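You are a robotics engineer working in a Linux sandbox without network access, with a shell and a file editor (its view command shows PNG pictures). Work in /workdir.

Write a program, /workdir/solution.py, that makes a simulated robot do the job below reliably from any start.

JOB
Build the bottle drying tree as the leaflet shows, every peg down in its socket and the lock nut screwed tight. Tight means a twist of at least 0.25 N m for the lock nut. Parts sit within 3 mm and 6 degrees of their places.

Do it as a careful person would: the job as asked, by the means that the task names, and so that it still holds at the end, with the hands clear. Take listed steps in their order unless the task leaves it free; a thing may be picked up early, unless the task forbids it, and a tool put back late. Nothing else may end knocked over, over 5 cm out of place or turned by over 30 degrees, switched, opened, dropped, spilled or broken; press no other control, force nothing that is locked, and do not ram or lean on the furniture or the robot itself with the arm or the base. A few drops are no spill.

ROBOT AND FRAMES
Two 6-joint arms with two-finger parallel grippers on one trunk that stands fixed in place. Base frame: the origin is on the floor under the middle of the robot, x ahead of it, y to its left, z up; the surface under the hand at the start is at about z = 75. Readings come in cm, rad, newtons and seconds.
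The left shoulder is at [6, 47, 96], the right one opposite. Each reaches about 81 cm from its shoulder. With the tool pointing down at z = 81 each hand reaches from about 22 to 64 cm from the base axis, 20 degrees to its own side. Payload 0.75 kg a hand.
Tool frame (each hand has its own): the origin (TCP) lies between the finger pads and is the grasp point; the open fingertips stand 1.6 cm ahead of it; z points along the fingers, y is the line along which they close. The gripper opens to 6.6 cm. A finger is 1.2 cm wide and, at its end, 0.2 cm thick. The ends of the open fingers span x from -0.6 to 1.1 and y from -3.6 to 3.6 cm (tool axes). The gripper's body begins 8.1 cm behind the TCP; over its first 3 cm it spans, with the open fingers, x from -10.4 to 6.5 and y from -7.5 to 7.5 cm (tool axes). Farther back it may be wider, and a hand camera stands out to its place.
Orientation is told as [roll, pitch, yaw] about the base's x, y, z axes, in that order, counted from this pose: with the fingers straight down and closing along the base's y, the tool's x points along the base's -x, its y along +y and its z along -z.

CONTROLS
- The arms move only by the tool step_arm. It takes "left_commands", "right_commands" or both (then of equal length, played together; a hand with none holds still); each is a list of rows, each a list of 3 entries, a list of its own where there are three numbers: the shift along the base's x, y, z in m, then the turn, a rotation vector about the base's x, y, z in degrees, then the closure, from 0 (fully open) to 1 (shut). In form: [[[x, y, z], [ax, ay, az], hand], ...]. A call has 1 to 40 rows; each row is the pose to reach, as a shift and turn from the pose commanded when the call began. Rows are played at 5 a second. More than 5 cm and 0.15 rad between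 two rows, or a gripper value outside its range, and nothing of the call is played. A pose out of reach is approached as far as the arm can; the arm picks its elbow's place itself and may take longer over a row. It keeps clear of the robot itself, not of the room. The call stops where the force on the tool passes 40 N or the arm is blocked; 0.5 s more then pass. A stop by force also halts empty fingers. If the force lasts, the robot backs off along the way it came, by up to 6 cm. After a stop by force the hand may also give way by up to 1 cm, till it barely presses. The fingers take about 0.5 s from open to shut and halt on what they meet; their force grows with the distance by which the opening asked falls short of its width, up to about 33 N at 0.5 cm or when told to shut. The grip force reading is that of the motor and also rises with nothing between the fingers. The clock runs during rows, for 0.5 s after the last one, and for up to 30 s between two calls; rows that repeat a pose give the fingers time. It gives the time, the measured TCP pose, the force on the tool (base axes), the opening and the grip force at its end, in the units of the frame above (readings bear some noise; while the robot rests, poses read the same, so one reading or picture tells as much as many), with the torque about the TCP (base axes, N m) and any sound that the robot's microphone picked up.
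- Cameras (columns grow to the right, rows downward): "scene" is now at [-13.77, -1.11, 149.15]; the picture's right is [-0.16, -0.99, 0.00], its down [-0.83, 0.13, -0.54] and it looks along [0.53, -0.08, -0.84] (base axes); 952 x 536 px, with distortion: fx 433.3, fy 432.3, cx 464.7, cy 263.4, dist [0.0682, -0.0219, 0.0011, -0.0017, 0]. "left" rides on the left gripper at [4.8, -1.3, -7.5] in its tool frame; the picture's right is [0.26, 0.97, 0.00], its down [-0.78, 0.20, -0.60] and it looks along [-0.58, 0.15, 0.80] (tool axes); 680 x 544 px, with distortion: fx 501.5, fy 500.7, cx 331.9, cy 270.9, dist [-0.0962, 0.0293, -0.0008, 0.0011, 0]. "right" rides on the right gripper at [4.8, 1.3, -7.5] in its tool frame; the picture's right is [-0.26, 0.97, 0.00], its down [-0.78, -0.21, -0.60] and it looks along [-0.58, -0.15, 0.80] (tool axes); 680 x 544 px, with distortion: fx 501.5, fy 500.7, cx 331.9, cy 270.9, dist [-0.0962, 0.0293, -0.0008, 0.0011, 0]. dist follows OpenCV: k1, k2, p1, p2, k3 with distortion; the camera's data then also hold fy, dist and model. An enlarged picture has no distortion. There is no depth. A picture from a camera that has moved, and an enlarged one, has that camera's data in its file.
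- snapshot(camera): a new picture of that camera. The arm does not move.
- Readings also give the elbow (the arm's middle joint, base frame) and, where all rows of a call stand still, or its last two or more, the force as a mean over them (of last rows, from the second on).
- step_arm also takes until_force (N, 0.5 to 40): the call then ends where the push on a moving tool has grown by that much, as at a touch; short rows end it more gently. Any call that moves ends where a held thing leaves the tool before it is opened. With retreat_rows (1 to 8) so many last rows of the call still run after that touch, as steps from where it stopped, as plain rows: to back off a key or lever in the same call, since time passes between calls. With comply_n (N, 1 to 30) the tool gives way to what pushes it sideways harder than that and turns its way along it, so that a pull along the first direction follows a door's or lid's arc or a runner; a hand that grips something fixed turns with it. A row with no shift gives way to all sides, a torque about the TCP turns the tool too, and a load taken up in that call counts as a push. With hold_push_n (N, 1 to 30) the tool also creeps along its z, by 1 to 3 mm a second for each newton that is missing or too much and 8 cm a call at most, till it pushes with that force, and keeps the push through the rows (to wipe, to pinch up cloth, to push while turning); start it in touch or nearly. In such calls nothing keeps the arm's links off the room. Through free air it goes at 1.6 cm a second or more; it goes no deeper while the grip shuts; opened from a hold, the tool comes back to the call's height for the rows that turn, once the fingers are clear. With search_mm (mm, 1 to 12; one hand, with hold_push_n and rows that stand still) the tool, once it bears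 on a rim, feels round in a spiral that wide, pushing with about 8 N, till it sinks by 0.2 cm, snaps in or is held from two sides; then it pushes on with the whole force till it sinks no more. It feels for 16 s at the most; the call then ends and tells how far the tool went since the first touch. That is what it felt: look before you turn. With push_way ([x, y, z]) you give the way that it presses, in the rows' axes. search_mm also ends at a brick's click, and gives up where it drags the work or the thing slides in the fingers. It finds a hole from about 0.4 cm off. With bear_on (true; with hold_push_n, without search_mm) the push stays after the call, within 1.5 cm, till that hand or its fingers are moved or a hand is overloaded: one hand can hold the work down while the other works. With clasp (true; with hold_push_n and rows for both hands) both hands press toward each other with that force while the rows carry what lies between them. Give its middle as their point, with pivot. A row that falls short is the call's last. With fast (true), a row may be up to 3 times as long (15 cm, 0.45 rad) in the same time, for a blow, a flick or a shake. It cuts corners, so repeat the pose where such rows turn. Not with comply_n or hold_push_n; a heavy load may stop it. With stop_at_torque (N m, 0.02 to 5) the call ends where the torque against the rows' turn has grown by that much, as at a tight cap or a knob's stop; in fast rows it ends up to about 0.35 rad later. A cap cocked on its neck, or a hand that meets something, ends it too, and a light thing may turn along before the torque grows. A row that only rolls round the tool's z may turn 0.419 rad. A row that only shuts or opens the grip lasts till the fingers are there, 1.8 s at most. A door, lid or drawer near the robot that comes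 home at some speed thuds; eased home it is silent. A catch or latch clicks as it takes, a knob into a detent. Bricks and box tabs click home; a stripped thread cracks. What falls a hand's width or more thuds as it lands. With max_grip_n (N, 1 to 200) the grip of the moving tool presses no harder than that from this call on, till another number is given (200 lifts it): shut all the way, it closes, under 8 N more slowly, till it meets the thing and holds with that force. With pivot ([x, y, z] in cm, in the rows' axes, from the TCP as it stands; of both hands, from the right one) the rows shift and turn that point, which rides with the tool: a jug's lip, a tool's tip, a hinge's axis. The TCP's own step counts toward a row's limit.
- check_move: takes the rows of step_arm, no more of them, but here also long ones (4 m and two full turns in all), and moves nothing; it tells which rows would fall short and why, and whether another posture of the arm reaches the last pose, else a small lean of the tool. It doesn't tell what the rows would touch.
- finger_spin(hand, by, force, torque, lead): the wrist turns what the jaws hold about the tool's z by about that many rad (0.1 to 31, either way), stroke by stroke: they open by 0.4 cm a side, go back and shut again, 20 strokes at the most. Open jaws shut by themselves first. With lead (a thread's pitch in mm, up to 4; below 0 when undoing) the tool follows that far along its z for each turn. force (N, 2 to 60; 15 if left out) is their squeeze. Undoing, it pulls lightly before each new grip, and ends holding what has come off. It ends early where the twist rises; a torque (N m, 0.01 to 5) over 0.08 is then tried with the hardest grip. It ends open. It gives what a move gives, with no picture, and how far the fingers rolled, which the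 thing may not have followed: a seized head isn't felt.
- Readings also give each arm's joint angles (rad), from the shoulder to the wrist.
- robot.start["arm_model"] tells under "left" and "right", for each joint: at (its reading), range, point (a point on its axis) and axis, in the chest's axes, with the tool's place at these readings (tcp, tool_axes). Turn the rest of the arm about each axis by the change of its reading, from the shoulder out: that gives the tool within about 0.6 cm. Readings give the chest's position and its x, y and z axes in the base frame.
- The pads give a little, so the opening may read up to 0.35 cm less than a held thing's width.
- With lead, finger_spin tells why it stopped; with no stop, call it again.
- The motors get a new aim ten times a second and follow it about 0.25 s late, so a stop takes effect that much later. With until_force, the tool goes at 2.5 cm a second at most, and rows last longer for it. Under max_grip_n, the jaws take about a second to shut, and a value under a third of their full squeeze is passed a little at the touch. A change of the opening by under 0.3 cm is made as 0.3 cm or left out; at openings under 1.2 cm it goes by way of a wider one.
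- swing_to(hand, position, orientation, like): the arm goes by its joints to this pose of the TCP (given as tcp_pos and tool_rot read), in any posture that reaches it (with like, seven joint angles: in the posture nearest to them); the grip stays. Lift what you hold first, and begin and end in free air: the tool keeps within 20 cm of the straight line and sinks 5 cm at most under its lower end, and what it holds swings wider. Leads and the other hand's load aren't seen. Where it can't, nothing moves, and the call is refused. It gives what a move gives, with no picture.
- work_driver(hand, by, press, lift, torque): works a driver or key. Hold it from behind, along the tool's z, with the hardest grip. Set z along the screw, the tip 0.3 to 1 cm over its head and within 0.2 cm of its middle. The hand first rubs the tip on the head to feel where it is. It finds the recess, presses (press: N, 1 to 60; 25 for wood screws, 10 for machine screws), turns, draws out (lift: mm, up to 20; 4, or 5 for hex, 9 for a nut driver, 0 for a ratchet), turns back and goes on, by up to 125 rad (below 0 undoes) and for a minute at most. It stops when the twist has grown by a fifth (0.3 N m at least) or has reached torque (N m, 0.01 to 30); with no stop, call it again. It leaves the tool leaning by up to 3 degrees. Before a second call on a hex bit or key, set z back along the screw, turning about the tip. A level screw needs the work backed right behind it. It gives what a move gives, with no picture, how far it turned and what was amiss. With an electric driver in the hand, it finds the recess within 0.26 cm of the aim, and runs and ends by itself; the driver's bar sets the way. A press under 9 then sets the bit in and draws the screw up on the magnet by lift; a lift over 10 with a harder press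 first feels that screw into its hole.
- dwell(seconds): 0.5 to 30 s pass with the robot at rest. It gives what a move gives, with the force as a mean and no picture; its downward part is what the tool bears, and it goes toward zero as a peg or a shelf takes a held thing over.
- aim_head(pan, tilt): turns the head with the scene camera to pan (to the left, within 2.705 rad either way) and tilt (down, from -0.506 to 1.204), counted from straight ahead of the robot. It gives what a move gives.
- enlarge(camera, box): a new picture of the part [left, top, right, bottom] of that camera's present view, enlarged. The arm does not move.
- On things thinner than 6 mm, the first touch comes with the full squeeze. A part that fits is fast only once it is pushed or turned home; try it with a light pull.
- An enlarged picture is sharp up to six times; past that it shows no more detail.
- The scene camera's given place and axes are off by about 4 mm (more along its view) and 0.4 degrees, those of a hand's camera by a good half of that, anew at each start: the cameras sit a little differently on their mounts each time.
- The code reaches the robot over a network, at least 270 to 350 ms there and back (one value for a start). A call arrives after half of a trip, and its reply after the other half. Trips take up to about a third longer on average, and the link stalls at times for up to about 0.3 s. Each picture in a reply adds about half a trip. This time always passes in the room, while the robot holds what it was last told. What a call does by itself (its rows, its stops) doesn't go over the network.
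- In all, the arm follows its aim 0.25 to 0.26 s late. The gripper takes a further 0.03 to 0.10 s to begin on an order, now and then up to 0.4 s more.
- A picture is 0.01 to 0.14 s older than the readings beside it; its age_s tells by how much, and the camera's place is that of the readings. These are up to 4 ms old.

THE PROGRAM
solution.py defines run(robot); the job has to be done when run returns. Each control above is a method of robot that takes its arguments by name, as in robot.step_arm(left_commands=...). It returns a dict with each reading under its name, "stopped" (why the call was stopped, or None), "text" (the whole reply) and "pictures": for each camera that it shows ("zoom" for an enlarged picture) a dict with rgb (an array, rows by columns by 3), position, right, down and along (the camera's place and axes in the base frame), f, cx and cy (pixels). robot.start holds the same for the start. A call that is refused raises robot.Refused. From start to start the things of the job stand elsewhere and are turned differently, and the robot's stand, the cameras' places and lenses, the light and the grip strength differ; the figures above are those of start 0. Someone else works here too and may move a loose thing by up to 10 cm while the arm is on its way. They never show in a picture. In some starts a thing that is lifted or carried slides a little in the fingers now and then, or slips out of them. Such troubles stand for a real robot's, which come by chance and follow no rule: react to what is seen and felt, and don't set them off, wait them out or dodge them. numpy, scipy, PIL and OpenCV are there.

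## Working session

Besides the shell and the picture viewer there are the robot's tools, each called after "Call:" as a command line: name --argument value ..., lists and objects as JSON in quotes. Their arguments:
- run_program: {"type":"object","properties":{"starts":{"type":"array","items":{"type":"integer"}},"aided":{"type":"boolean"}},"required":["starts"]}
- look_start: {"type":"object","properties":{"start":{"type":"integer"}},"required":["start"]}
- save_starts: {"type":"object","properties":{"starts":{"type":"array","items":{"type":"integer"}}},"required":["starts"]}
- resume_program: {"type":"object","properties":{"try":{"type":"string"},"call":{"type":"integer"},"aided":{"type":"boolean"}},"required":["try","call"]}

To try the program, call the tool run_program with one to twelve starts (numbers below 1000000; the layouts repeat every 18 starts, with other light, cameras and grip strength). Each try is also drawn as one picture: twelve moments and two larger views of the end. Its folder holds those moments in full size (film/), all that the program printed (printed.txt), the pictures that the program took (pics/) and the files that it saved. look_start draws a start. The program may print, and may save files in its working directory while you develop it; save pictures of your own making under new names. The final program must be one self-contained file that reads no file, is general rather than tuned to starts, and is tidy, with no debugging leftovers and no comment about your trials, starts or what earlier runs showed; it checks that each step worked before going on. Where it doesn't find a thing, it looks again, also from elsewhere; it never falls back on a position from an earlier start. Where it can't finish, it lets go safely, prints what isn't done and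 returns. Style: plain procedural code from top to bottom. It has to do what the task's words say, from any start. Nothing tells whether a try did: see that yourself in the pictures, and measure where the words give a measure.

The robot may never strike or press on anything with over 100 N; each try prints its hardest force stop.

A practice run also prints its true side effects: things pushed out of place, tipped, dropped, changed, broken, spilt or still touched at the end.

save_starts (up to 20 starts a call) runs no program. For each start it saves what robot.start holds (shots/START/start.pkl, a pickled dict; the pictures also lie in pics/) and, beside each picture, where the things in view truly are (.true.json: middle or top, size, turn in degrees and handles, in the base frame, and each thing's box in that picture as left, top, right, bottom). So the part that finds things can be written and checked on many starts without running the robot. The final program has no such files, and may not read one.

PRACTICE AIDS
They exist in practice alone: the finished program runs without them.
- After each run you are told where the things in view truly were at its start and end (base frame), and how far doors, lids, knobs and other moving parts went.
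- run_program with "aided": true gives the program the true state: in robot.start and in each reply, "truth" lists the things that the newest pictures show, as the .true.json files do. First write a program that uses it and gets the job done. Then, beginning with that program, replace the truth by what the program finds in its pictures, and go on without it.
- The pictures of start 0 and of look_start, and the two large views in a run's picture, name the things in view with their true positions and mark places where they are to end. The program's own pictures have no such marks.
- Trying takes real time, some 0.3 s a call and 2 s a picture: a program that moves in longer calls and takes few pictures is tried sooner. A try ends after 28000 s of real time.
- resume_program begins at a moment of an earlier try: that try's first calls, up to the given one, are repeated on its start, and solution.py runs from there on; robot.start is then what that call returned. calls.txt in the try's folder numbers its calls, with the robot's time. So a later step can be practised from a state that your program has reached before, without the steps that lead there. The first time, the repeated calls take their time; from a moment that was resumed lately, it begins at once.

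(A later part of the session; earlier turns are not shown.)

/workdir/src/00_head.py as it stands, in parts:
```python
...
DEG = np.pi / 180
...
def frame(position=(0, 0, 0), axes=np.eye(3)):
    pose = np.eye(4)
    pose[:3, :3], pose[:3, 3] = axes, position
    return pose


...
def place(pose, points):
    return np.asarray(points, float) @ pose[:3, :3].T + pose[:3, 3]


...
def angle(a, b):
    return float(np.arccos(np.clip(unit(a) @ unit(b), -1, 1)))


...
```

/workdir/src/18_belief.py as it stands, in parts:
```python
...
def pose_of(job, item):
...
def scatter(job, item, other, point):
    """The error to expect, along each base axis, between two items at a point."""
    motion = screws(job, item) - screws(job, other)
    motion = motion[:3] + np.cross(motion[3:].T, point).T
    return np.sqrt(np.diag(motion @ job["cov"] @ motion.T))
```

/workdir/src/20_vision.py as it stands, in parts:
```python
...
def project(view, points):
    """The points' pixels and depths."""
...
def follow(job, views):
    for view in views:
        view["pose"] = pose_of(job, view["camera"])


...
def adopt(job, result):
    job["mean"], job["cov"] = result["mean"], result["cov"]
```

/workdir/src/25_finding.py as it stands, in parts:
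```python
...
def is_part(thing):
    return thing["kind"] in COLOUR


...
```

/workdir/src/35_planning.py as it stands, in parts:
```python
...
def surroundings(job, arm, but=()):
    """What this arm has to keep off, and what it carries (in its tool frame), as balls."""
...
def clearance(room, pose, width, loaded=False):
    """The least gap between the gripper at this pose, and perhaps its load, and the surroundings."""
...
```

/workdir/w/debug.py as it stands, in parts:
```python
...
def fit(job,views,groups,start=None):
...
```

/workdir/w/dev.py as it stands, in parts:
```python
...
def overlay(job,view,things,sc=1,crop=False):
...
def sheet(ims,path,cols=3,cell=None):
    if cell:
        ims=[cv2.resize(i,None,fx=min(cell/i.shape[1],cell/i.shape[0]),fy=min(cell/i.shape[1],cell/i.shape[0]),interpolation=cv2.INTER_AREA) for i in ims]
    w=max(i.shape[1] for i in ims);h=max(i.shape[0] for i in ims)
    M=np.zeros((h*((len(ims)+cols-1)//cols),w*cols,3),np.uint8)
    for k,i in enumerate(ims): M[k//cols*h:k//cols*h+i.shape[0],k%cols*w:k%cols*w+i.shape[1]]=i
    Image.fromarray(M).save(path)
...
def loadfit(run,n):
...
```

```bash
cd /workdir && for s in 5 13 8; do echo == $s; grep -E "TROUBLE|PLAN_SL|PLAN_NUT|HUNT|SLIP_ON" runs/026_start$s/log.txt | sed -E 's/ cpu.*//; s/leaflet [0-9.]+ \[[^]]*\] //; s/long rack.*//' | cut -c1-230 | head -24; done
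```

```text
== 5
[    6    95] HUNT missing [] | base 0.90 [47.8 -5.3] nut 0.83 [30.5  2.6] ring 0.89 [ 30.  -21.1] ring 0.89 [ 30.1 -38.4] ring 0.93 [ 29.4 -31.6] red 0.89 [ 39.5 -35.9] red 0.86 [ 52.9 -30.4] green 0.89 [ 49.7 -45.1] 
[   88   202] PLAN_SLEEVE ring [ 30.05 -20.88  76.05] az 146 tilt 55 down [-1.41  4.71  5.56]
[  140   321] SLIP_ON False
[  159   379] SLIP_ON False
[  181   430] TROUBLE Trouble('the spacer ring does not go over the post')
[  199   475] HUNT missing [] | base 0.90 [47.8 -5.4] nut 0.81 [30.4  2.5] ring 0.89 [ 30.2 -21.3] ring 0.90 [ 30.  -38.5] ring 0.92 [ 29.4 -31.7] red 0.89 [ 39.4 -35.9] red 0.87 [ 52.8 -30.5] green 0.88 [ 49.7 -45.2] 
[  210   488] PLAN_SLEEVE ring [ 30.21 -21.28  76.08] az 129 tilt 55 down [-1.42  0.    5.56]
[  259   621] SLIP_ON True
[  276   671] PLAN_SLEEVE red [ 39.3  -35.97  76.13] az -44 tilt 40 down [-2.46  1.57  8.8 ]
[  315   762] SLIP_ON True
[  600  1423] TROUBLE Trouble('the peg is not seen in its socket')
[  616  1449] HUNT missing [] | base 0.84 [45.8 -3.1] nut 0.81 [30.3  2.7] ring 0.90 [ 29.9 -38.3] ring 0.92 [ 29.3 -31.5] red 0.87 [ 52.8 -30.3] green 0.88 [ 49.6 -45.1] 
[  932  2185] PLAN_SLEEVE ring [ 29.26 -31.52  76.01] az 135 tilt 40 down [-0.89  4.71  9.95]
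[  976  2292] SLIP_ON True
[  990  2326] PLAN_SLEEVE green [ 49.63 -45.01  75.36] az -99 tilt 35 down [-0.23  3.14 10.75]
[ 1039  2412] SLIP_ON True
[ 1688  4171] PLAN_SLEEVE ring [ 29.94 -38.29  75.93] az -99 tilt 25 down [-0.23  1.57 16.04]
[ 1742  4316] SLIP_ON True
[ 1753  4352] PLAN_SLEEVE red [ 52.76 -30.21  75.87] az -68 tilt 35 down [-0.17  1.57 17.35]
[ 1799  4461] SLIP_ON True
[ 2128  5518] TROUBLE Trouble('the right arm was stopped: stopped in row 10 (right hand): the held thing left the tool; the commanded pose is now the measured one')
[ 2246  5800] HUNT missing ['nut'] | base 0.87 [41.2  0.2] 
[ 2767  7676] TROUBLE Trouble('the lock nut is not found')
[ 2882  7960] HUNT missing ['nut'] | base 0.87 [34.  -3.1] 
== 13
[    5    39] HUNT missing [] | base 0.92 [47.5 -5.5] nut 0.80 [41.9 10.5] ring 0.96 [ 45. -29.] ring 0.95 [ 38.3 -30.9] ring 0.88 [ 29.7 -30.4] red 0.90 [ 33.3 -40.3] red 0.85 [ 53.9 -25.1] green 0.87 [ 47.1 -45.4] 
[   70   162] PLAN_SLEEVE ring [ 44.45 -28.85  76.15] az 99 tilt 55 down [-1.42  4.71  5.56]
[  122   298] SLIP_ON True
[  138   348] PLAN_SLEEVE red [ 53.64 -24.9   76.1 ] az -45 tilt 40 down [-2.56  1.57  8.8 ]
[  154   378] TROUBLE Trouble('the red hub is not where it was')
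[  259   610] HUNT missing ['green'] | base 0.91 [47.3 -5.4] nut 0.81 [41.6 10.7] ring 0.95 [ 38.  -30.7] ring 0.89 [ 29.4 -30.2] red 0.90 [ 33.1 -40.2] red 0.85 [ 47.3 -26.3] 
[  263   615] PLAN_SLEEVE red [ 47.33 -26.26  76.12] az -47 tilt 40 down [-2.55  3.14  8.8 ]
[  303   725] SLIP_ON True
[  790  1943] PLAN_SLEEVE ring [ 38.1  -30.74  76.11] az -50 tilt 40 down [-0.93  1.57  9.95]
[  843  2074] SLIP_ON True
[  857  2118] TROUBLE Trouble('no green hub is found within reach')
[  964  2328] HUNT missing ['green'] | base 0.86 [45.2 -4.8] nut 0.82 [41.8 10.6] ring 0.88 [ 29.5 -30.3] red 0.90 [ 33.2 -40.2] 
[  968  2335] TROUBLE Trouble('no green hub is found within reach')
[ 1068  2516] HUNT missing ['green'] | base 0.86 [45.2 -4.8] nut 0.83 [41.8 10.6] ring 0.89 [ 29.5 -30.3] red 0.90 [ 33.2 -40.2] 
[ 1072  2521] TROUBLE Trouble('no green hub is found within reach')
[ 1170  2726] HUNT missing ['green'] | base 0.86 [45.2 -4.8] nut 0.82 [41.8 10.6] ring 0.89 [ 29.5 -30.3] red 0.90 [ 33.2 -40.2] 
[ 1174  2731] TROUBLE Trouble('no green hub is found within reach')
[ 1273  2922] HUNT missing ['green'] | base 0.86 [45.2 -4.8] nut 0.82 [41.8 10.6] ring 0.89 [ 29.5 -30.3] red 0.90 [ 33.2 -40.2] 
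[ 1277  2927] TROUBLE Trouble('no green hub is found within reach')
== 8
[    5    39] HUNT missing [] | base 0.93 [52.7 -5.9] nut 0.85 [39.1 15.3] ring 0.97 [ 45.3 -22.1] ring 0.88 [ 35.  -15.1] ring 0.95 [ 43. -46.] red 0.88 [ 36.9 -33.6] red 0.85 [ 56.5 -26.8] green 0.86 [ 56.2 -45.9] 
[   70   157] PLAN_SLEEVE ring [ 43.03 -45.6   75.3 ] az 74 tilt 55 down [-1.46  0.    5.56]
[   88   191] TROUBLE Trouble('the spacer ring is not where it was')
[  100   224] HUNT missing [] | base 0.93 [52.4 -5.3] nut 0.84 [38.7 15.8] ring 0.97 [ 45.1 -21.5] ring 0.89 [ 34.7 -14.6] ring 0.96 [ 43.  -45.6] red 0.88 [ 36.7 -33.1] red 0.85 [ 56.3 -26.2] green 0.85 [ 56.3 -45.3] 
[  110   237] PLAN_SLEEVE ring [ 43.05 -45.6   75.28] az 74 tilt 55 down [-1.49  0.    5.56]
[  129   273] TROUBLE Trouble('the spacer ring is not where it was')
[  140   302] HUNT missing [] | base 0.93 [52.4 -5.3] nut 0.86 [38.7 15.8] ring 0.97 [ 45.1 -21.5] ring 0.89 [ 34.7 -14.6] ring 0.96 [ 43.1 -45.6] red 0.88 [ 36.7 -33.1] red 0.85 [ 56.3 -26.2] green 0.85 [ 56.2 -45.3] 
[  151   313] PLAN_SLEEVE ring [ 43.08 -45.63  75.23] az 74 tilt 55 down [-1.49  0.    5.56]
[  170   349] TROUBLE Trouble('the spacer ring is not where it was')
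[  181   380] HUNT missing [] | base 0.93 [52.4 -5.3] nut 0.87 [38.7 15.8] ring 0.97 [ 45.1 -21.5] ring 0.90 [ 34.7 -14.6] ring 0.95 [ 43.1 -45.6] red 0.88 [ 36.7 -33.1] red 0.85 [ 56.3 -26.2] green 0.85 [ 56.2 -45.3] 
[  192   393] PLAN_SLEEVE ring [ 34.71 -14.56  76.09] az -58 tilt 60 down [-0.77  1.57  2.15]
[  254   550] SLIP_ON False
[  276   619] SLIP_ON True
[  294   685] PLAN_SLEEVE red [ 36.66 -32.97  76.28] az -41 tilt 40 down [-1.92  1.57  8.8 ]
[  337   791] SLIP_ON True
[  645  1553] TROUBLE Trouble('the long peg is not where it was')
[  659  1578] HUNT missing [] | base 0.87 [51.1 -3.5] nut 0.86 [38.2 15.7] ring 0.97 [ 44.9 -21.6] ring 0.88 [ 43.  -45.4] red 0.84 [ 56.1 -26.2] green 0.84 [ 56.2 -45.4] 
[  833  1976] PLAN_SLEEVE ring [ 43.01 -45.36  75.42] az 75 tilt 40 down [-0.84  4.71  9.95]
[  848  2005] TROUBLE Trouble('the spacer ring is not where it was')
[  859  2035] HUNT missing [] | base 0.88 [50.7 -2.9] nut 0.85 [38.2 15.7] ring 0.97 [ 44.9 -21.6] ring 0.88 [ 43.1 -45.4] red 0.84 [ 56.1 -26.2] green 0.85 [ 56.2 -45.3] 
[  870  2049] PLAN_SLEEVE ring [ 43.06 -45.41  75.36] az 75 tilt 40 down [-0.84  4.71  9.95]
[  886  2080] TROUBLE Trouble('the spacer ring is not where it was')
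[  897  2108] HUNT missing [] | base 0.88 [50.7 -2.9] nut 0.84 [38.2 15.7] ring 0.96 [ 44.9 -21.6] ring 0.88 [ 43.1 -45.4] red 0.84 [ 56.1 -26.2] green 0.85 [ 56.2 -45.4] 
[  908  2123] PLAN_SLEEVE ring [ 43.07 -45.42  75.35] az 75 tilt 40 down [-0.84  4.71  9.95]
```

```bash
cd /workdir && cat w/rf.py w/zf.py; cat src/20_vision.py
```

```text
# rf.py run n [n..] : replay fits; overlay before/after
exec(open('w/dev.py').read())
ims=[]; both=os.environ.get('BOTH'); crop=bool(os.environ.get('CROP'))
for n in sys.argv[2:]:
    job,views,groups=loadfit(sys.argv[1],int(n)); T=[t for g in groups for t in g]
    if both: ims+=[overlay(job,v,T,crop=crop) for v in views]
    t0=time.time(); r=fit(job,views,groups); adopt(job,r); print(n,'%.1fs'%(time.time()-t0),'surprise %.1f'%r['surprise'],' '.join('%s %.2f/%d'%(t['kind'],t['match'],t['seen']) for t in T if t['seen']>150))
    ims+=[overlay(job,v,T,crop=crop) for v in views]
sheet(ims,'w/a.png',int(os.environ.get('COLS',2)),int(os.environ.get('CELL',700)))
# zf.py run:n:kind[:z] ... : refit, zoom on the held (or nearest placed/any) thing of that kind in every view, raw|overlay
exec(open('w/dev.py').read())
ims=[]; R=int(os.environ.get('R',380)); W=float(os.environ.get('W',4))
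for a in sys.argv[1:]:
    run,n,kind,*z=a.split(':'); job,views,groups=loadfit(run,int(n)); T=[t for g in groups for t in g]
    if not os.environ.get('PRE'): adopt(job,fit(job,views,groups))
    follow(job,views)
    c=[t for t in T if t['kind']==kind]; t=([t for t in c if 'hand' in t['parent']] or [min(c,key=lambda t:norm(pose_of(job,t)[:3,3]-views[0]['pose'][:3,3]-12*views[0]['pose'][:3,2]))])[0]
    P=pose_of(job,t); print(a,P[:3,3],'yaw %.1f'%(heading(P[:3,0])/DEG),'tilt',P[:2,2]/DEG,'match %.2f'%t.get('match',0),'base',pose_of(job,job['base'])[:3,3],'yaw %.1f'%(heading(pose_of(job,job['base'])[:3,0])/DEG))
    for v in views:
        uv,d=project(v,place(P,Z*float(z[0] if z else 1))); sc=R/2/(W*v['focal'][0]/d[0])
        raw=cv2.resize(v['rgb'],None,fx=sc,fy=sc,interpolation=cv2.INTER_CUBIC); g=dict(v); g['rgb']=(255*(v['rgb']/255.)**0.6).astype(np.uint8); raw=(255*(raw/255.)**0.6).astype(np.uint8)
        ims+=[cv2.getRectSubPix(i,(R,R),tuple(map(float,uv[0]*sc))) for i in (raw,overlay(job,g,T,sc))]
sheet(ims,'w/a.png',int(os.environ.get('COLS',4)))


# ---------------------------------------------------------------- fitting shapes to pictures

def told_pose(picture):
    left, _, right = np.linalg.svd(np.array([picture["right"], picture["down"], picture["along"]]).T)
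    return frame(picture["position"], left @ right)


def make_view(job, camera, picture):
    """A picture as seen from the camera's mount, with the solids of the arms that stand in the way."""
    rgb = np.asarray(picture["rgb"])
    return {"camera": camera, "rgb": rgb,
            "soft": cv2.GaussianBlur(rgb.astype(np.float32), (0, 0), 0.9),
            "focal": np.array([picture["f"], picture.get("fy", picture["f"])]),
            "centre": np.array([picture["cx"], picture["cy"]]),
            "dist": np.array(picture.get("dist", np.zeros(5)), float),
            "screens": np.concatenate([arm_solids(job, arm, camera["parent"] is arm) for arm in job["arms"].values()]),
            "pose": pose_of(job, camera)}


def arm_solids(job, arm, fingers_only):
    tool, _, points = links(arm["hand"], joints_of(job, arm))
    blocks = [place(tool, block) for block in gripper_blocks(arm["hand"], arm["width"])]
    for a, b in zip(points[1:3], points[2:4]):
        blocks.append(np.vstack([circle(end, unit(b - a), 4, 6) for end in (a, b)]))
    return np.array([hull(block) for block in (blocks[:2] if fingers_only else blocks)])


def project(view, points):
    """The points' pixels and depths."""
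    local = place(inv(view["pose"]), np.atleast_2d(points))
    depth = np.maximum(local[:, 2], 1e-3)
    x, y = np.clip(local[:, :2] / depth[:, None], -1.8, 1.8).T
    k1, k2, p1, p2, k3 = view["dist"]
    r2 = x * x + y * y
    gain = 1 + k1 * r2 + k2 * r2 ** 2 + k3 * r2 ** 3
    bent = np.c_[x * gain + 2 * p1 * x * y + p2 * (r2 + 2 * x * x), y * gain + 2 * p2 * x * y + p1 * (r2 + 2 * y * y)]
    return bent * view["focal"] + view["centre"], depth


def sight_line(view, pixel):
    matrix = np.array([[view["focal"][0], 0, view["centre"][0]], [0, view["focal"][1], view["centre"][1]], Z])
    flat = cv2.undistortPoints(np.array([[pixel]], float), matrix, view["dist"])[0, 0]
    return view["pose"][:3, :3] @ unit([*flat, 1])


def at_height(view, pixel, z):
    eye, way = view["pose"][:3, 3], sight_line(view, pixel)
    return eye + way * (z - eye[2]) / way[2]


def inside(view, pixels, border=4):
    return np.all((pixels > border) & (pixels < np.array(view["rgb"].shape[1::-1]) - 1 - border), axis=-1)


def hidden(points, eye, solids):
    """Which points have a solid between them and the eye."""
    near = np.einsum("spk,nk->snp", solids[..., :3], points) + solids[:, None, :, 3] + 0.02
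    far = (solids[..., :3] @ eye + solids[..., 3] + 0.02)[:, None]
    cross = near / np.where(np.abs(near - far) < 1e-9, 1e-9, near - far)
    enter = np.where(near > far, cross, 0).max(2, initial=0)
    leave = np.where(near <= far, cross, 1).min(2, initial=1)
    return np.any(enter < leave, axis=0)


def outline(view, shape, pose, keep=slice(None)):
    """A shape's edge samples in the view: points, pixels, normals, depths and lengths in pixels."""
    edges = shape["edges"][keep]
    points, along, radius = place(pose, edges[:, :3]), edges[:, 3:6] @ pose[:3, :3].T, edges[:, 6:7]
    to_eye = view["pose"][:3, 3] - points
    to_eye -= along * np.sum(to_eye * along, 1, keepdims=True)
    reach = np.linalg.norm(to_eye, axis=1, keepdims=True) + 1e-9
    cosine = np.minimum(np.abs(radius) / reach, 1)
    points = points + (np.abs(radius) * cosine * to_eye + radius * np.sqrt(1 - cosine ** 2) * np.cross(along, to_eye)) / reach
    pixels, depth = project(view, points)
    run = (project(view, points + 0.01 * along)[0] - pixels) * 100
    length = np.linalg.norm(run, axis=1) + 1e-9
    return points, pixels, run[:, ::-1] * [1, -1] / length[:, None], depth, length * edges[:, 7]


def in_front(job, view, thing):
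    """The solids that may hide some of the thing: its own, the arms' and those of things in line with it."""
    eye, solids, cones = view["pose"][:3, 3], [view["screens"]], []
    others = [thing] + [other for other in job["things"] if other is not thing]
    if thing["parent"] is not None and "shape" in thing["parent"]:
        others.append(thing["parent"])
    for other in others:
        pose, points = pose_of(job, other), other["shape"]["edges"][:, :3]
        middle, size = place(pose, points.mean(0)) - eye, np.linalg.norm(points - points.mean(0), axis=1).max() + 1
        cones.append((middle, np.arcsin(min(1, size / norm(middle)))))
        if angle(middle, cones[0][0]) < cones[-1][1] + cones[0][1]:
            solids.append(moved(other["shape"], pose)["solids"])
    return np.concatenate(solids)


def shown(job, view, thing):
    """The numbers of the thing's edge samples that the view shows; black doesn't show before the black arms."""
    points, pixels, _, depth, _ = outline(view, thing["shape"], pose_of(job, thing))
    keep, eye = np.flatnonzero(inside(view, pixels) & (depth > 2)), view["pose"][:3, 3]
    if COLOUR.get(thing["kind"]) == "black":
        inner = np.linalg.norm(thing["shape"]["edges"][keep, :2], axis=1) < 1.5
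        keep = keep[inner & (thing["shape"]["edges"][keep, 6] == 0) | ~hidden(3 * points[keep] - 2 * eye, eye, view["screens"])]
    return keep[~hidden(points[keep], eye, in_front(job, view, thing))] if len(keep) else keep


def pixel_pull(view, points, pixels, ways, depth):
    """How far each pixel goes along its way as its point is moved by a screw."""
    pull = np.c_[ways * view["focal"], -np.sum(ways * (pixels - view["centre"]), 1)] / depth[:, None]
    pull = pull @ view["pose"][:3, :3].T
    return np.c_[pull, np.cross(points, pull)]


def sample(image, pixels):
    pixels = pixels.astype(np.float32)
    return cv2.remap(image, pixels[..., 0], pixels[..., 1], cv2.INTER_LINEAR, borderMode=cv2.BORDER_REPLICATE)


def seek_edges(view, pixels, normals, spread):
    """For each sample: how far along its normal the likeliest edge lies, and how clear it is (0 to 1)."""
    half = int(2.5 * spread) + 3
    steps = np.arange(-half, half + 1.0)
    line = pixels[:, None] + steps[:, None] * normals[:, None]
    across = (normals[:, ::-1] * [1.5, -1.5])[:, None]
    middle, before, after = (sample(view["soft"], line + side * across) for side in (0, -1, 1))
    light = cv2.blur(middle.mean(2), (9, 1))[:, 1:-1] + 25
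    profile = (middle + before + after) / 3
    slope = np.linalg.norm(profile[:, 2:] - profile[:, :-2], axis=2) / light
    slant = np.linalg.norm(after - before, axis=2)[:, 1:-1] / light
    centre, left, right = slope[:, 1:-1], slope[:, :-2], slope[:, 2:]
    clear = np.clip(centre - 0.8 * slant[:, 1:-1] - 0.03, 0, None)
    clear = np.where((centre >= left) & (centre > right), clear / (clear + 0.1), 0)
    best = np.argmax(clear * np.exp(-0.5 * (steps[2:-2] / spread) ** 2), axis=1)
    at = np.arange(len(best)), best
    shift = 0.5 * (right[at] - left[at]) / np.maximum(2 * centre[at] - left[at] - right[at], 1e-6)
    return steps[2:-2][best] + np.clip(shift, -0.5, 0.5), clear[at]


def edge_maps(view):
    """For eight directions of an edge's normal, how much each pixel looks like such an edge; at half size."""
    if "maps" not in view:
        light = cv2.blur(view["soft"].mean(2), (9, 9))[..., None] + 25
        du, dv = (cv2.Sobel(view["soft"], -1, *order, scale=0.25) / light for order in ((1, 0), (0, 1)))
        uu, uv, vv = (du * du).sum(2), (du * dv).sum(2), (dv * dv).sum(2)
        maps = []
        for turn in np.arange(8) * np.pi / 8:
            c, s = np.float32(np.cos(turn)), np.float32(np.sin(turn))
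            across = np.sqrt(np.maximum(c * c * uu + 2 * c * s * uv + s * s * vv, 0))
            along = np.sqrt(np.maximum(uu + vv - across ** 2, 0))
            edge = (across - 1.5 * along).clip(-0.1, None) / (across + along + 0.15)
            maps.append(cv2.GaussianBlur(edge, (0, 0), 1.8)[::2, ::2])
        view["maps"] = np.array(maps)
    return view["maps"]


def follow(job, views):
    for view in views:
        view["pose"] = pose_of(job, view["camera"])


def search(job, view, things, cov):
    """Tries the things' outlines wherever the doubt lets them be, and moves the belief to the best place.

    Gives the score there and the doubt that is left."""
    samples = []
    for thing in things:
        points, pixels, normals, depth, length = outline(view, thing["shape"], pose_of(job, thing), shown(job, view, thing))
        motion = screws(job, thing) - screws(job, view["camera"])
        pulls = np.stack([pixel_pull(view, points, pixels, way + 0 * pixels, depth) @ motion for way in np.eye(2)], 1)
        samples.append((pixels, normals, length, pulls))
    pixels, normals, length, pulls = (np.concatenate(part) for part in zip(*samples))
    if len(pixels) < 8:
        return 0.0, cov
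    few = np.searchsorted(np.cumsum(length), (np.arange(200) + 0.5) / 200 * length.sum())
    pixels, normals, pulls = pixels[few], normals[few], pulls[few]
    spread = pulls @ np.linalg.cholesky(cov)
    common, own = spread.mean(0), spread - spread.mean(0)
    wander = common @ common.T + 4 * np.eye(2)
    reach = int(min(1.6 * np.sqrt(np.linalg.eigvalsh(wander)[1]), 70))
    bend = np.sqrt(np.mean(np.sum(np.einsum("nk,nkm->nm", normals, own) ** 2, 1)))
    draws = np.random.default_rng(0).normal(size=(int(min(1 + bend ** 3 / 4, 200)), own.shape[2]))
    draws[0] = 0
    shifts = 2 * np.stack(np.mgrid[-reach:reach + 1, -reach:reach + 1][::-1], -1)
    odds = np.float32(-0.004 * np.einsum("vui,ij,vuj->vu", shifts, np.linalg.inv(wander), shifts))
    maps = np.pad(edge_maps(view), ((0, 0), (reach, reach), (reach, reach)))
    bins = np.round(np.arctan2(normals[:, 1], normals[:, 0]) * 8 / np.pi).astype(int) % 8
    best, gaps = -1.0, None
    for draw in draws:
        bent, scores = pixels + own @ draw, np.zeros_like(odds)
        seen = inside(view, bent, 1)
        for (u, v), way in zip(np.round(bent[seen] / 2).astype(int), bins[seen]):
            scores += maps[way, v:v + 2 * reach + 1, u:u + 2 * reach + 1]
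        scores = scores / len(bins) + odds
        if scores.max() > best:
            best, gaps = float(scores.max()), bent - pixels + shifts.reshape(-1, 2)[scores.argmax()]
    rows = np.einsum("nk,nkm->nm", normals, pulls) / 20
    gain = np.linalg.solve(rows @ cov @ rows.T + np.eye(len(rows)), rows @ cov).T
    job["mean"] = job["mean"] + gain @ np.sum(gaps * normals, 1) / 20
    cov = cov - gain @ rows @ cov
    return best, (cov + cov.T) / 2


def refine(job, views, things, prior):
    """Draws the things' edges onto the nearest ones in the views; gives the doubt that is left.

    Each thing gets its "seen", the length of its edges in view, and its "match", the share of them that were met."""
    stiff = np.linalg.inv(job["cov"])
    for turn, spread in enumerate((5, 4, 3, 2, 1.5, 1.2)):
        follow(job, views)
        if turn % 3 == 0:
            pairs = [(view, thing, keep) for view in views for thing in things for keep in [shown(job, view, thing)] if len(keep)]
        terms = []
        for view, thing, keep in pairs:
            points, pixels, normals, depth, length = outline(view, thing["shape"], pose_of(job, thing), keep)
            terms.append((screws(job, thing) - screws(job, view["camera"]), pixel_pull(view, points, pixels, normals, depth),
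                          length, *seek_edges(view, pixels, normals, spread)))
        step = np.zeros(len(prior))
        for _ in range(4):
            total, pull = stiff.copy(), stiff @ (prior - job["mean"])
            for motion, rows, length, gap, clear in terms:
                miss = (gap - rows @ (motion @ step)) / (0.6 * spread)
                trust = clear * np.minimum(length / 15, 1) / (1 + miss ** 2) ** 2 / (0.6 * spread) ** 2
                total += motion.T @ (rows.T @ (rows * trust[:, None])) @ motion
                pull += motion.T @ (rows.T @ (gap * trust))
            step = np.linalg.solve(total, pull)
        job["mean"] = job["mean"] + step
    for thing in things:
        mine = [term[2:] for term, pair in zip(terms, pairs) if pair[1] is thing]
        thing["seen"] = sum(length.sum() for length, _, _ in mine)
        met = sum(length @ (np.minimum(clear * 2, 1) * (np.abs(gap) < 1.8)) for length, gap, clear in mine)
        thing["match"] = met / max(thing["seen"], 1)
    cov = np.linalg.inv(total)
    return (cov + cov.T) / 2


def agreement(things):
    return sum(thing["match"] * thing["seen"] for thing in things) / max(1, sum(thing["seen"] for thing in things))


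def fit(job, views, groups, start=None):
    """Finds the belief under which the edges of the things meet those in the views.

    The groups of things are searched for one after the other. The filter stays as it is till the result is adopted."""
    prior, cov = job["mean"], job["cov"]
    job["mean"] = prior if start is None else start
    for view in views:
        for group in groups:
            follow(job, views)
            cov = search(job, view, group, cov)[1]
    cov = refine(job, views, [thing for group in groups for thing in group], prior)
    mean, job["mean"] = job["mean"], prior
    follow(job, views)
    return {"mean": mean, "cov": cov, "surprise": (mean - prior) @ np.linalg.solve(job["cov"], mean - prior)}


def adopt(job, result):
    job["mean"], job["cov"] = result["mean"], result["cov"]
```

```bash
cd /workdir && export OMP_NUM_THREADS=1; for s in 8 13; do echo == $s; grep -B5 -A3 -m1 "REJECTED" runs/026_start$s/log.txt | cut -c1-170; done;  grep -E "^.{14}(fit|find_lost)" runs/026_start13/log.txt | sed -n '10,32p' | cut -c1-100; echo; for s in 1 6 10; do grep -B4 -A4 "not where it was" runs/026_start$s/log.txt | grep -E "fit|TROUBLE|HUNT|find_lost" | sed -E 's/leaflet [0-9.]+ \[[^]]*\] //; s/long rack.*//' | cut -c1-190; done
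```

```text
== 8
[   72   160] set_grip right tcp [ 27.91 -56.01 107.99]  F [6.9, -2.8, 0.7] M [0.03, -0.19, -0.04] w 6.59 lead [ -2 -15  -5   0   4   3] --+-++
[   79   168] travel right tcp [ 41.7  -50.39  80.36] miss [-0.07  0.09  0.07] [ 0.29  0.35 -0.28] F [-8.2, 4.4, 6.3] M [0.21, 0.12, 0.18] w 6.59 lead [ -3  -3 -10   2   
[   79   173] fit 8 surprise 7.8 cam 0.11,0.33 | base 0.77/1500 d0.21,0.0 ring 0.90/284 d0.23,0.2 ring 0.14/786 d0.44,0.6 red 0.82/468 d0.27,0.1 red 0.81/737 d0.24,0.1 gr
[   79   174] fit 8 surprise 7.8 cam 0.11,0.33 | base 0.77/1500 d0.21,0.0 ring 0.90/284 d0.23,0.2 ring 0.14/786 d0.44,0.6 red 0.82/468 d0.27,0.1 red 0.81/737 d0.24,0.1 gr
[   79   174] fit 8 surprise 7.8 cam 0.11,0.33 | base 0.77/1500 d0.21,0.0 ring 0.90/284 d0.23,0.1 ring 0.14/786 d0.44,0.6 red 0.82/468 d0.27,0.1 red 0.81/737 d0.24,0.1 gr
[   79   174]   REJECTED
[   88   186] travel right tcp [ 33.79 -44.4   91.87] miss [-0.03  0.   -0.08] [ 0.09  0.03 -0.21] F [13.2, 0.4, 0.7] M [0.06, 0.28, -0.05] w 6.59 lead [  3 -24  -2  -3  
[   88   191] TROUBLE Trouble('the spacer ring is not where it was')
[   88   191] STEP 1 True
== 13
[  142   351] set_grip right tcp [ 37.12 -13.89  89.42]  F [6.7, 8.7, -3.7] M [-0.2, 0.11, 0.0] w 6.59 lead [ -2 -37  -4   2  -3  -3] --++--
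[  148   362] travel right tcp [ 50.86 -21.92  84.52] miss [ 0.02  0.14 -0.03] [0.36 0.2  0.04] F [-9.4, -10.1, 3.1] M [0.25, 0.04, 0.16] w 6.59 lead [ -1  -8  -5 -10   4
[  148   365] fit 12 surprise 1.2 cam 0.01,0.03 | red 0.07/1952 d0.15,1.5 green 0.18/281
[  148   365] fit 12 surprise 1.1 cam 0.01,0.04 | red 0.06/1955 d0.18,0.9 green 0.20/288
[  148   365] fit 12 surprise 1.1 cam 0.01,0.02 | red 0.06/1953 d0.19,0.9 green 0.19/281
[  148   365]   REJECTED
[  154   374] travel right tcp [ 44.57 -27.62  92.8 ] miss [-0.03 -0.11  0.04] [-0.   -0.15 -0.04] F [14.2, 8.1, -1.2] M [-0.13, 0.05, 0.01] w 6.59 lead [  0 -39  -5   2 
[  154   378] TROUBLE Trouble('the red hub is not where it was')
[  154   378] STEP 2 True
[   96   229] fit 9 surprise 13.2 cam 0.24,0.15 0.19,0.10 | base 0.89/2739 d0.15,0.6 ring 0.88/739 d
[  107   262] fit 10 surprise 4.2 cam 0.06,0.06 0.10,0.15 | base 0.85/1623 ring 0.95/294 red 0.74/18
[  138   348] fit 11 surprise 5.1 cam 0.07,0.07 0.04,0.03 0.03,0.01 | base 0.89/9084 nut 0.83/869 ri
[  148   365] fit 12 surprise 1.2 cam 0.01,0.03 | red 0.07/1952 d0.15,1.5 green 0.18/281
[  148   365] fit 12 surprise 1.1 cam 0.01,0.04 | red 0.06/1955 d0.18,0.9 green 0.20/288
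[  148   365] fit 12 surprise 1.1 cam 0.01,0.02 | red 0.06/1953 d0.19,0.9 green 0.19/281
[  166   409] find_lost 13 ['green']
[  166   441] find_lost 14 ['green']
[  180   451] find_lost 15 ['green']
[  189   468] find_lost 16 ['green']
[  200   489] find_lost 17 ['green']
[  212   513] find_lost 18 ['green']
[  224   540] find_lost 19 ['green']
[  237   566] find_lost 20 ['green']
[  249   590] find_lost 21 ['green']
[  259   610] find_lost 22 ['green']
[  270   628] fit 23 surprise 2.1 cam 0.08,0.15 | ring 0.95/292 red 0.85/1955
[  287   678] fit 24 surprise 3.5 cam 0.04,0.03 0.05,0.10 | base 0.86/1105 ring 0.92/220 red 0.89/21
[  317   772] fit 25 surprise 5.6 cam 0.03,0.13 0.02,0.07 0.01,0.01 | base 0.87/7822 nut 0.83/860 ri
[  326   793] fit 26 surprise 1.8 cam 0.05,0.01 0.02,0.07 | base 0.84/3476 nut 0.79/241 red 0.74/100
[  360   912] fit 27 surprise 2.4 cam 0.03,0.05 0.01,0.02 | base 0.87/3874 nut 0.85/612 ring 0.96/47
[  369   926] fit 28 surprise 1.0 cam 0.03,0.09 | long 0.95/310 long 0.86/280 long 0.95/314 long 0.8
[  392   974] fit 29 surprise 4.7 cam 0.13,0.04 0.05,0.06 | base 0.84/4252 nut 0.79/473 ring 0.94/25

[ 1310  3311] fit 74 surprise 0.9 cam 0.04,0.09 | ring 0.05/903 red 0.88/1280
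[ 1310  3312] fit 74 surprise 0.9 cam 0.04,0.09 | ring 0.05/903 red 0.88/1280
[ 1316  3322] TROUBLE Trouble('the spacer ring is not where it was')
[ 1327  3349] find_lost 75 []
[  166   397] fit 12 surprise 0.7 cam 0.02,0.01 | ring 0.87/396 red 0.06/2046 green 0.60/429
[  166   397] fit 12 surprise 0.7 cam 0.02,0.01 | ring 0.87/396 red 0.06/2046 green 0.60/429
[  172   408] TROUBLE Trouble('the red hub is not where it was')
[  184   439] find_lost 13 []
[  980  2392] fit 54 surprise 5.5 cam 0.13,0.19 | ring 0.33/851 d0.30,0.4
[  980  2392] fit 54 surprise 5.5 cam 0.13,0.19 | ring 0.33/851 d0.30,0.4
[  987  2402] TROUBLE Trouble('the spacer ring is not where it was')
[  999  2428] find_lost 55 []
[ 2419  6537] fit 122 surprise 10.6 cam 0.15,0.39 | base 0.72/1836 nut 0.13/1059 ring 0.95/183 red 0.86/518 green 0.80/496 long 0.91/440 long 1.00/243
[ 2419  6538] fit 122 surprise 10.6 cam 0.15,0.39 | base 0.72/1836 nut 0.13/1059 ring 0.95/183 red 0.86/518 green 0.80/496 long 0.91/440 long 1.00/243
[ 2429  6554] TROUBLE Trouble('the lock nut is not where it was')
[ 2435  6576] find_lost 123 []
[ 2435  6576] HUNT missing [] | base 0.82 [29.4  4.3] nut 0.79 [33.2 18.9] 
```

```bash
cd /workdir && export OMP_NUM_THREADS=1; cat > w/ov.py <<'E'
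# ov.py run:n[:view[:x,y,z,half]] ... : the belief as dumped (no refit) drawn on the view
exec(open('w/dev.py').read())
ims=[]
for a in sys.argv[1:]:
    run,n,*r=a.split(':'); job,views,groups=loadfit(run,int(n)); T=[t for t in job['things'] if is_part(t) or 'rack' in t['kind']]
    if os.environ.get('FIT') and groups: adopt(job,fit(job,views,groups))
    for v in (views if not r or r[0]=='' else [views[int(r[0])]]):
        v['rgb']=(255*(v['rgb']/255.)**float(os.environ.get('G',0.7))).astype(np.uint8); follow(job,[v])
        if os.environ.get('RAW'): T=[]
        if len(r)>1:
            *p,W=map(float,r[1].split(',')); uv,d=project(v,np.array(p)); R=int(os.environ.get('CELL',500)); sc=R/2/(W*v['focal'][0]/d[0])
            ims.append(cv2.getRectSubPix(overlay(job,v,T,sc),(R,R),tuple(map(float,uv[0]*sc))))
        else: ims.append(overlay(job,v,T))
sheet(ims,'w/a.png',int(os.environ.get('COLS',3)),int(os.environ.get('CELL',500)))
E
python3 w/ov.py 026_start8:8 026_start6:54 026_start13:12 026_start13:13:0:44,-44,78,9 026_start13:22 026_start13:21
```

```text
(no output)
```

View /workdir/w/a.png

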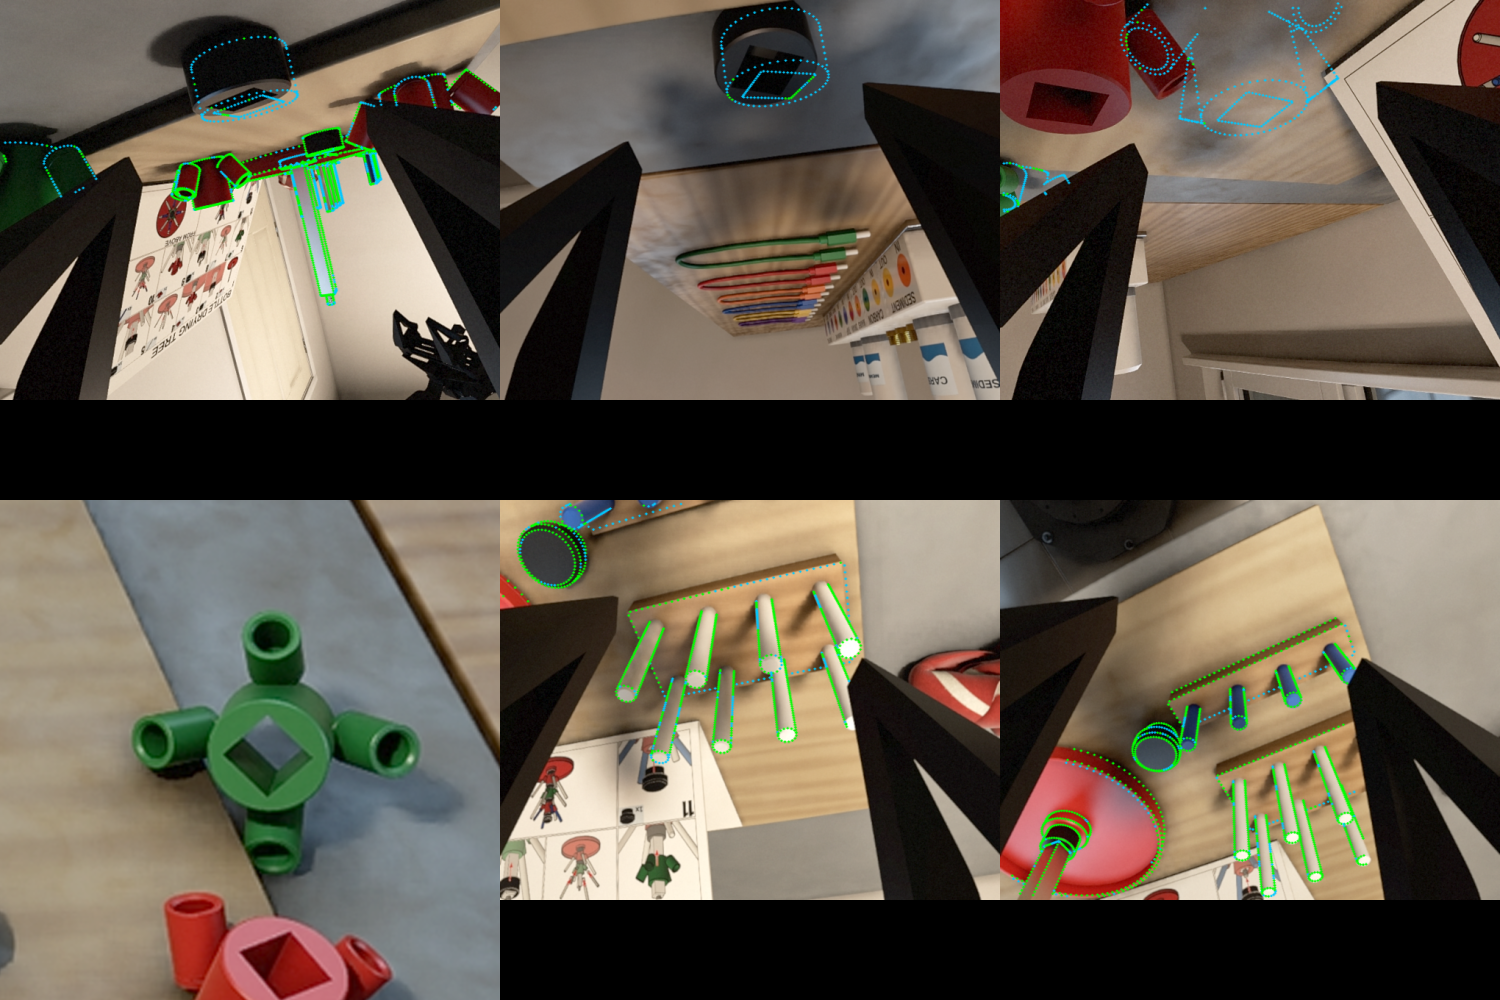

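```bash
cd /workdir && export OMP_NUM_THREADS=1; sed -n '/PLAN_SLEEVE ring/,/LOWER_SLEEVE/p' runs/026_start13/log.txt | head -32 | sed 's/lead.*//' | cut -c1-250 | grep -vE "settle|PRESS|BEAR" | head -16; python3 - <<'E'
exec(open('w/dev.py').read())
job,views,groups=loadfit('026_start13',8); arm=job['arms']['right']
g=[t for t in job['things'] if t['kind']=='green'][0]; P=pose_of(job,g); print('green',place(P,2.3*Z),angle(P[:3,2],Z)/DEG, scatter(job,g,arm,P[:3,3]))
room=surroundings(job,arm); T=pose_of(job,arm); print([round(clearance(room,T@frame(b*Z),6.6),2) for b in (0,1,2,3,4,5.5)])
room=surroundings(job,arm,[t for t in job['things'] if t is not g]); print([round(clearance(room,T@frame(b*Z),6.6),2) for b in (0,1,2,3,4,5.5)])
E
```

```text
[   70   162] PLAN_SLEEVE ring [ 44.45 -28.85  76.15] az 99 tilt 55 down [-1.42  4.71  5.56] cpu 1.1
[   72   164] set_grip right tcp [ 27.86 -56.12 107.94]  F [7.1, -1.1, 1.6] M [-0.06, -0.14, 0.05] w 6.59 
[   80   176] travel right tcp [ 45.19 -33.8   81.07] miss [-0.07  0.06 -0.03] [0.13 0.16 0.22] F [-11.0, -0.8, 5.0] M [0.11, 0.18, 0.25] w 6.59 
[   80   181] fit 8 surprise 3.4 cam 0.10,0.24 | base 0.89/2288 nut 0.56/258 ring 0.67/779 ring 0.95/695 d0.11,0.5 red 0.83/1028 d0.10,0.1 long 0.81/173
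[   83   185] go right tcp [ 44.81 -31.44  79.31] miss [-0.15 -0.02 -0.08] [-0.05 -0.1   0.08] F [-6.9, -0.8, 5.3] M [0.0, -0.06, -0.13] w 6.59 
[   85   192] go right tcp [ 44.5  -29.23  77.95] miss [-0.11  0.18  0.  ] [-0.01  0.24  0.29] F [-8.0, -1.3, 7.0] M [0.16, 0.12, 0.25] w 6.59 
[   89   206] set_grip right tcp [ 44.68 -29.51  77.98]  F [4.0, 1.3, -2.7] M [0.03, 0.02, -0.11] w 3.62 
[   92   211] go right tcp [ 44.81 -29.53  81.34] miss [ 0.13 -0.02 -0.14] [-0.07 -0.24 -0.03] F [12.5, 1.6, -9.4] M [-0.11, -0.21, -0.27] w 3.62 
[   96   220] travel right tcp [ 29.93 -18.11  97.12] miss [ 0.18 -0.04 -0.02] [ 0.17 -0.18 -0.29] F [5.0, 2.7, -7.1] M [0.2, -0.24, -0.17] w 3.62 
[   96   229] fit 9 surprise 13.2 cam 0.24,0.15 0.19,0.10 | base 0.89/2739 d0.15,0.6 ring 0.88/739 d0.20,0.0 red 0.90/779 d0.20,0.1 red 0.83/743 d0.18,0.1 green 0.10/582 d0.22,0.1 ring 0.85/1859 d0.14,1.2
[   96   229] LOOK_AT_HELD ring 0.85 pads [ 0.01  0.03  1.39 99.32 55.98] rel [-16.91 -12.73  19.07 -24.27   9.73 -42.66] cpu 0.5
[  107   253] travel right tcp [ 46.77  -5.28 102.54] miss [0.1  0.16 0.26] [ 0.31 -0.37  0.13] F [0.9, 1.8, 5.5] M [-0.13, 0.14, -0.31] w 3.62 
[  107   262] fit 10 surprise 4.2 cam 0.06,0.06 0.10,0.15 | base 0.85/1623 ring 0.95/294 red 0.74/184 red 0.75/778 green 0.10/264 ring 0.74/987 d0.09,1.8
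[  107   262] LOOK_AT_HELD ring 0.74 pads [ 0.    0.1   1.4  99.35 54.17] rel [ 0.1   0.13 24.53 -2.17 -0.53 -0.24] cpu 0.5
[  111   268] go right tcp [ 46.84  -5.41 100.01] miss [ 0.05  0.06 -0.1 ] [0.08 0.34 0.04] F [-0.1, 0.2, 4.4] M [-0.23, -0.07, -0.13] w 3.62 
[  116   281] set_grip right tcp [46.73 -5.5  99.07]  F [0.4, 0.4, 3.8] M [0.03, 0.14, 0.0] w 3.68 
green [ 46.32 -45.79  77.66] 13.811463326435643 [0.2  0.17 0.17]
[0.45, 0.38, 0.38, 0.38, 0.38, 0.36]
[0.45, 0.38, 0.38, 0.38, 0.38, 0.36]
```

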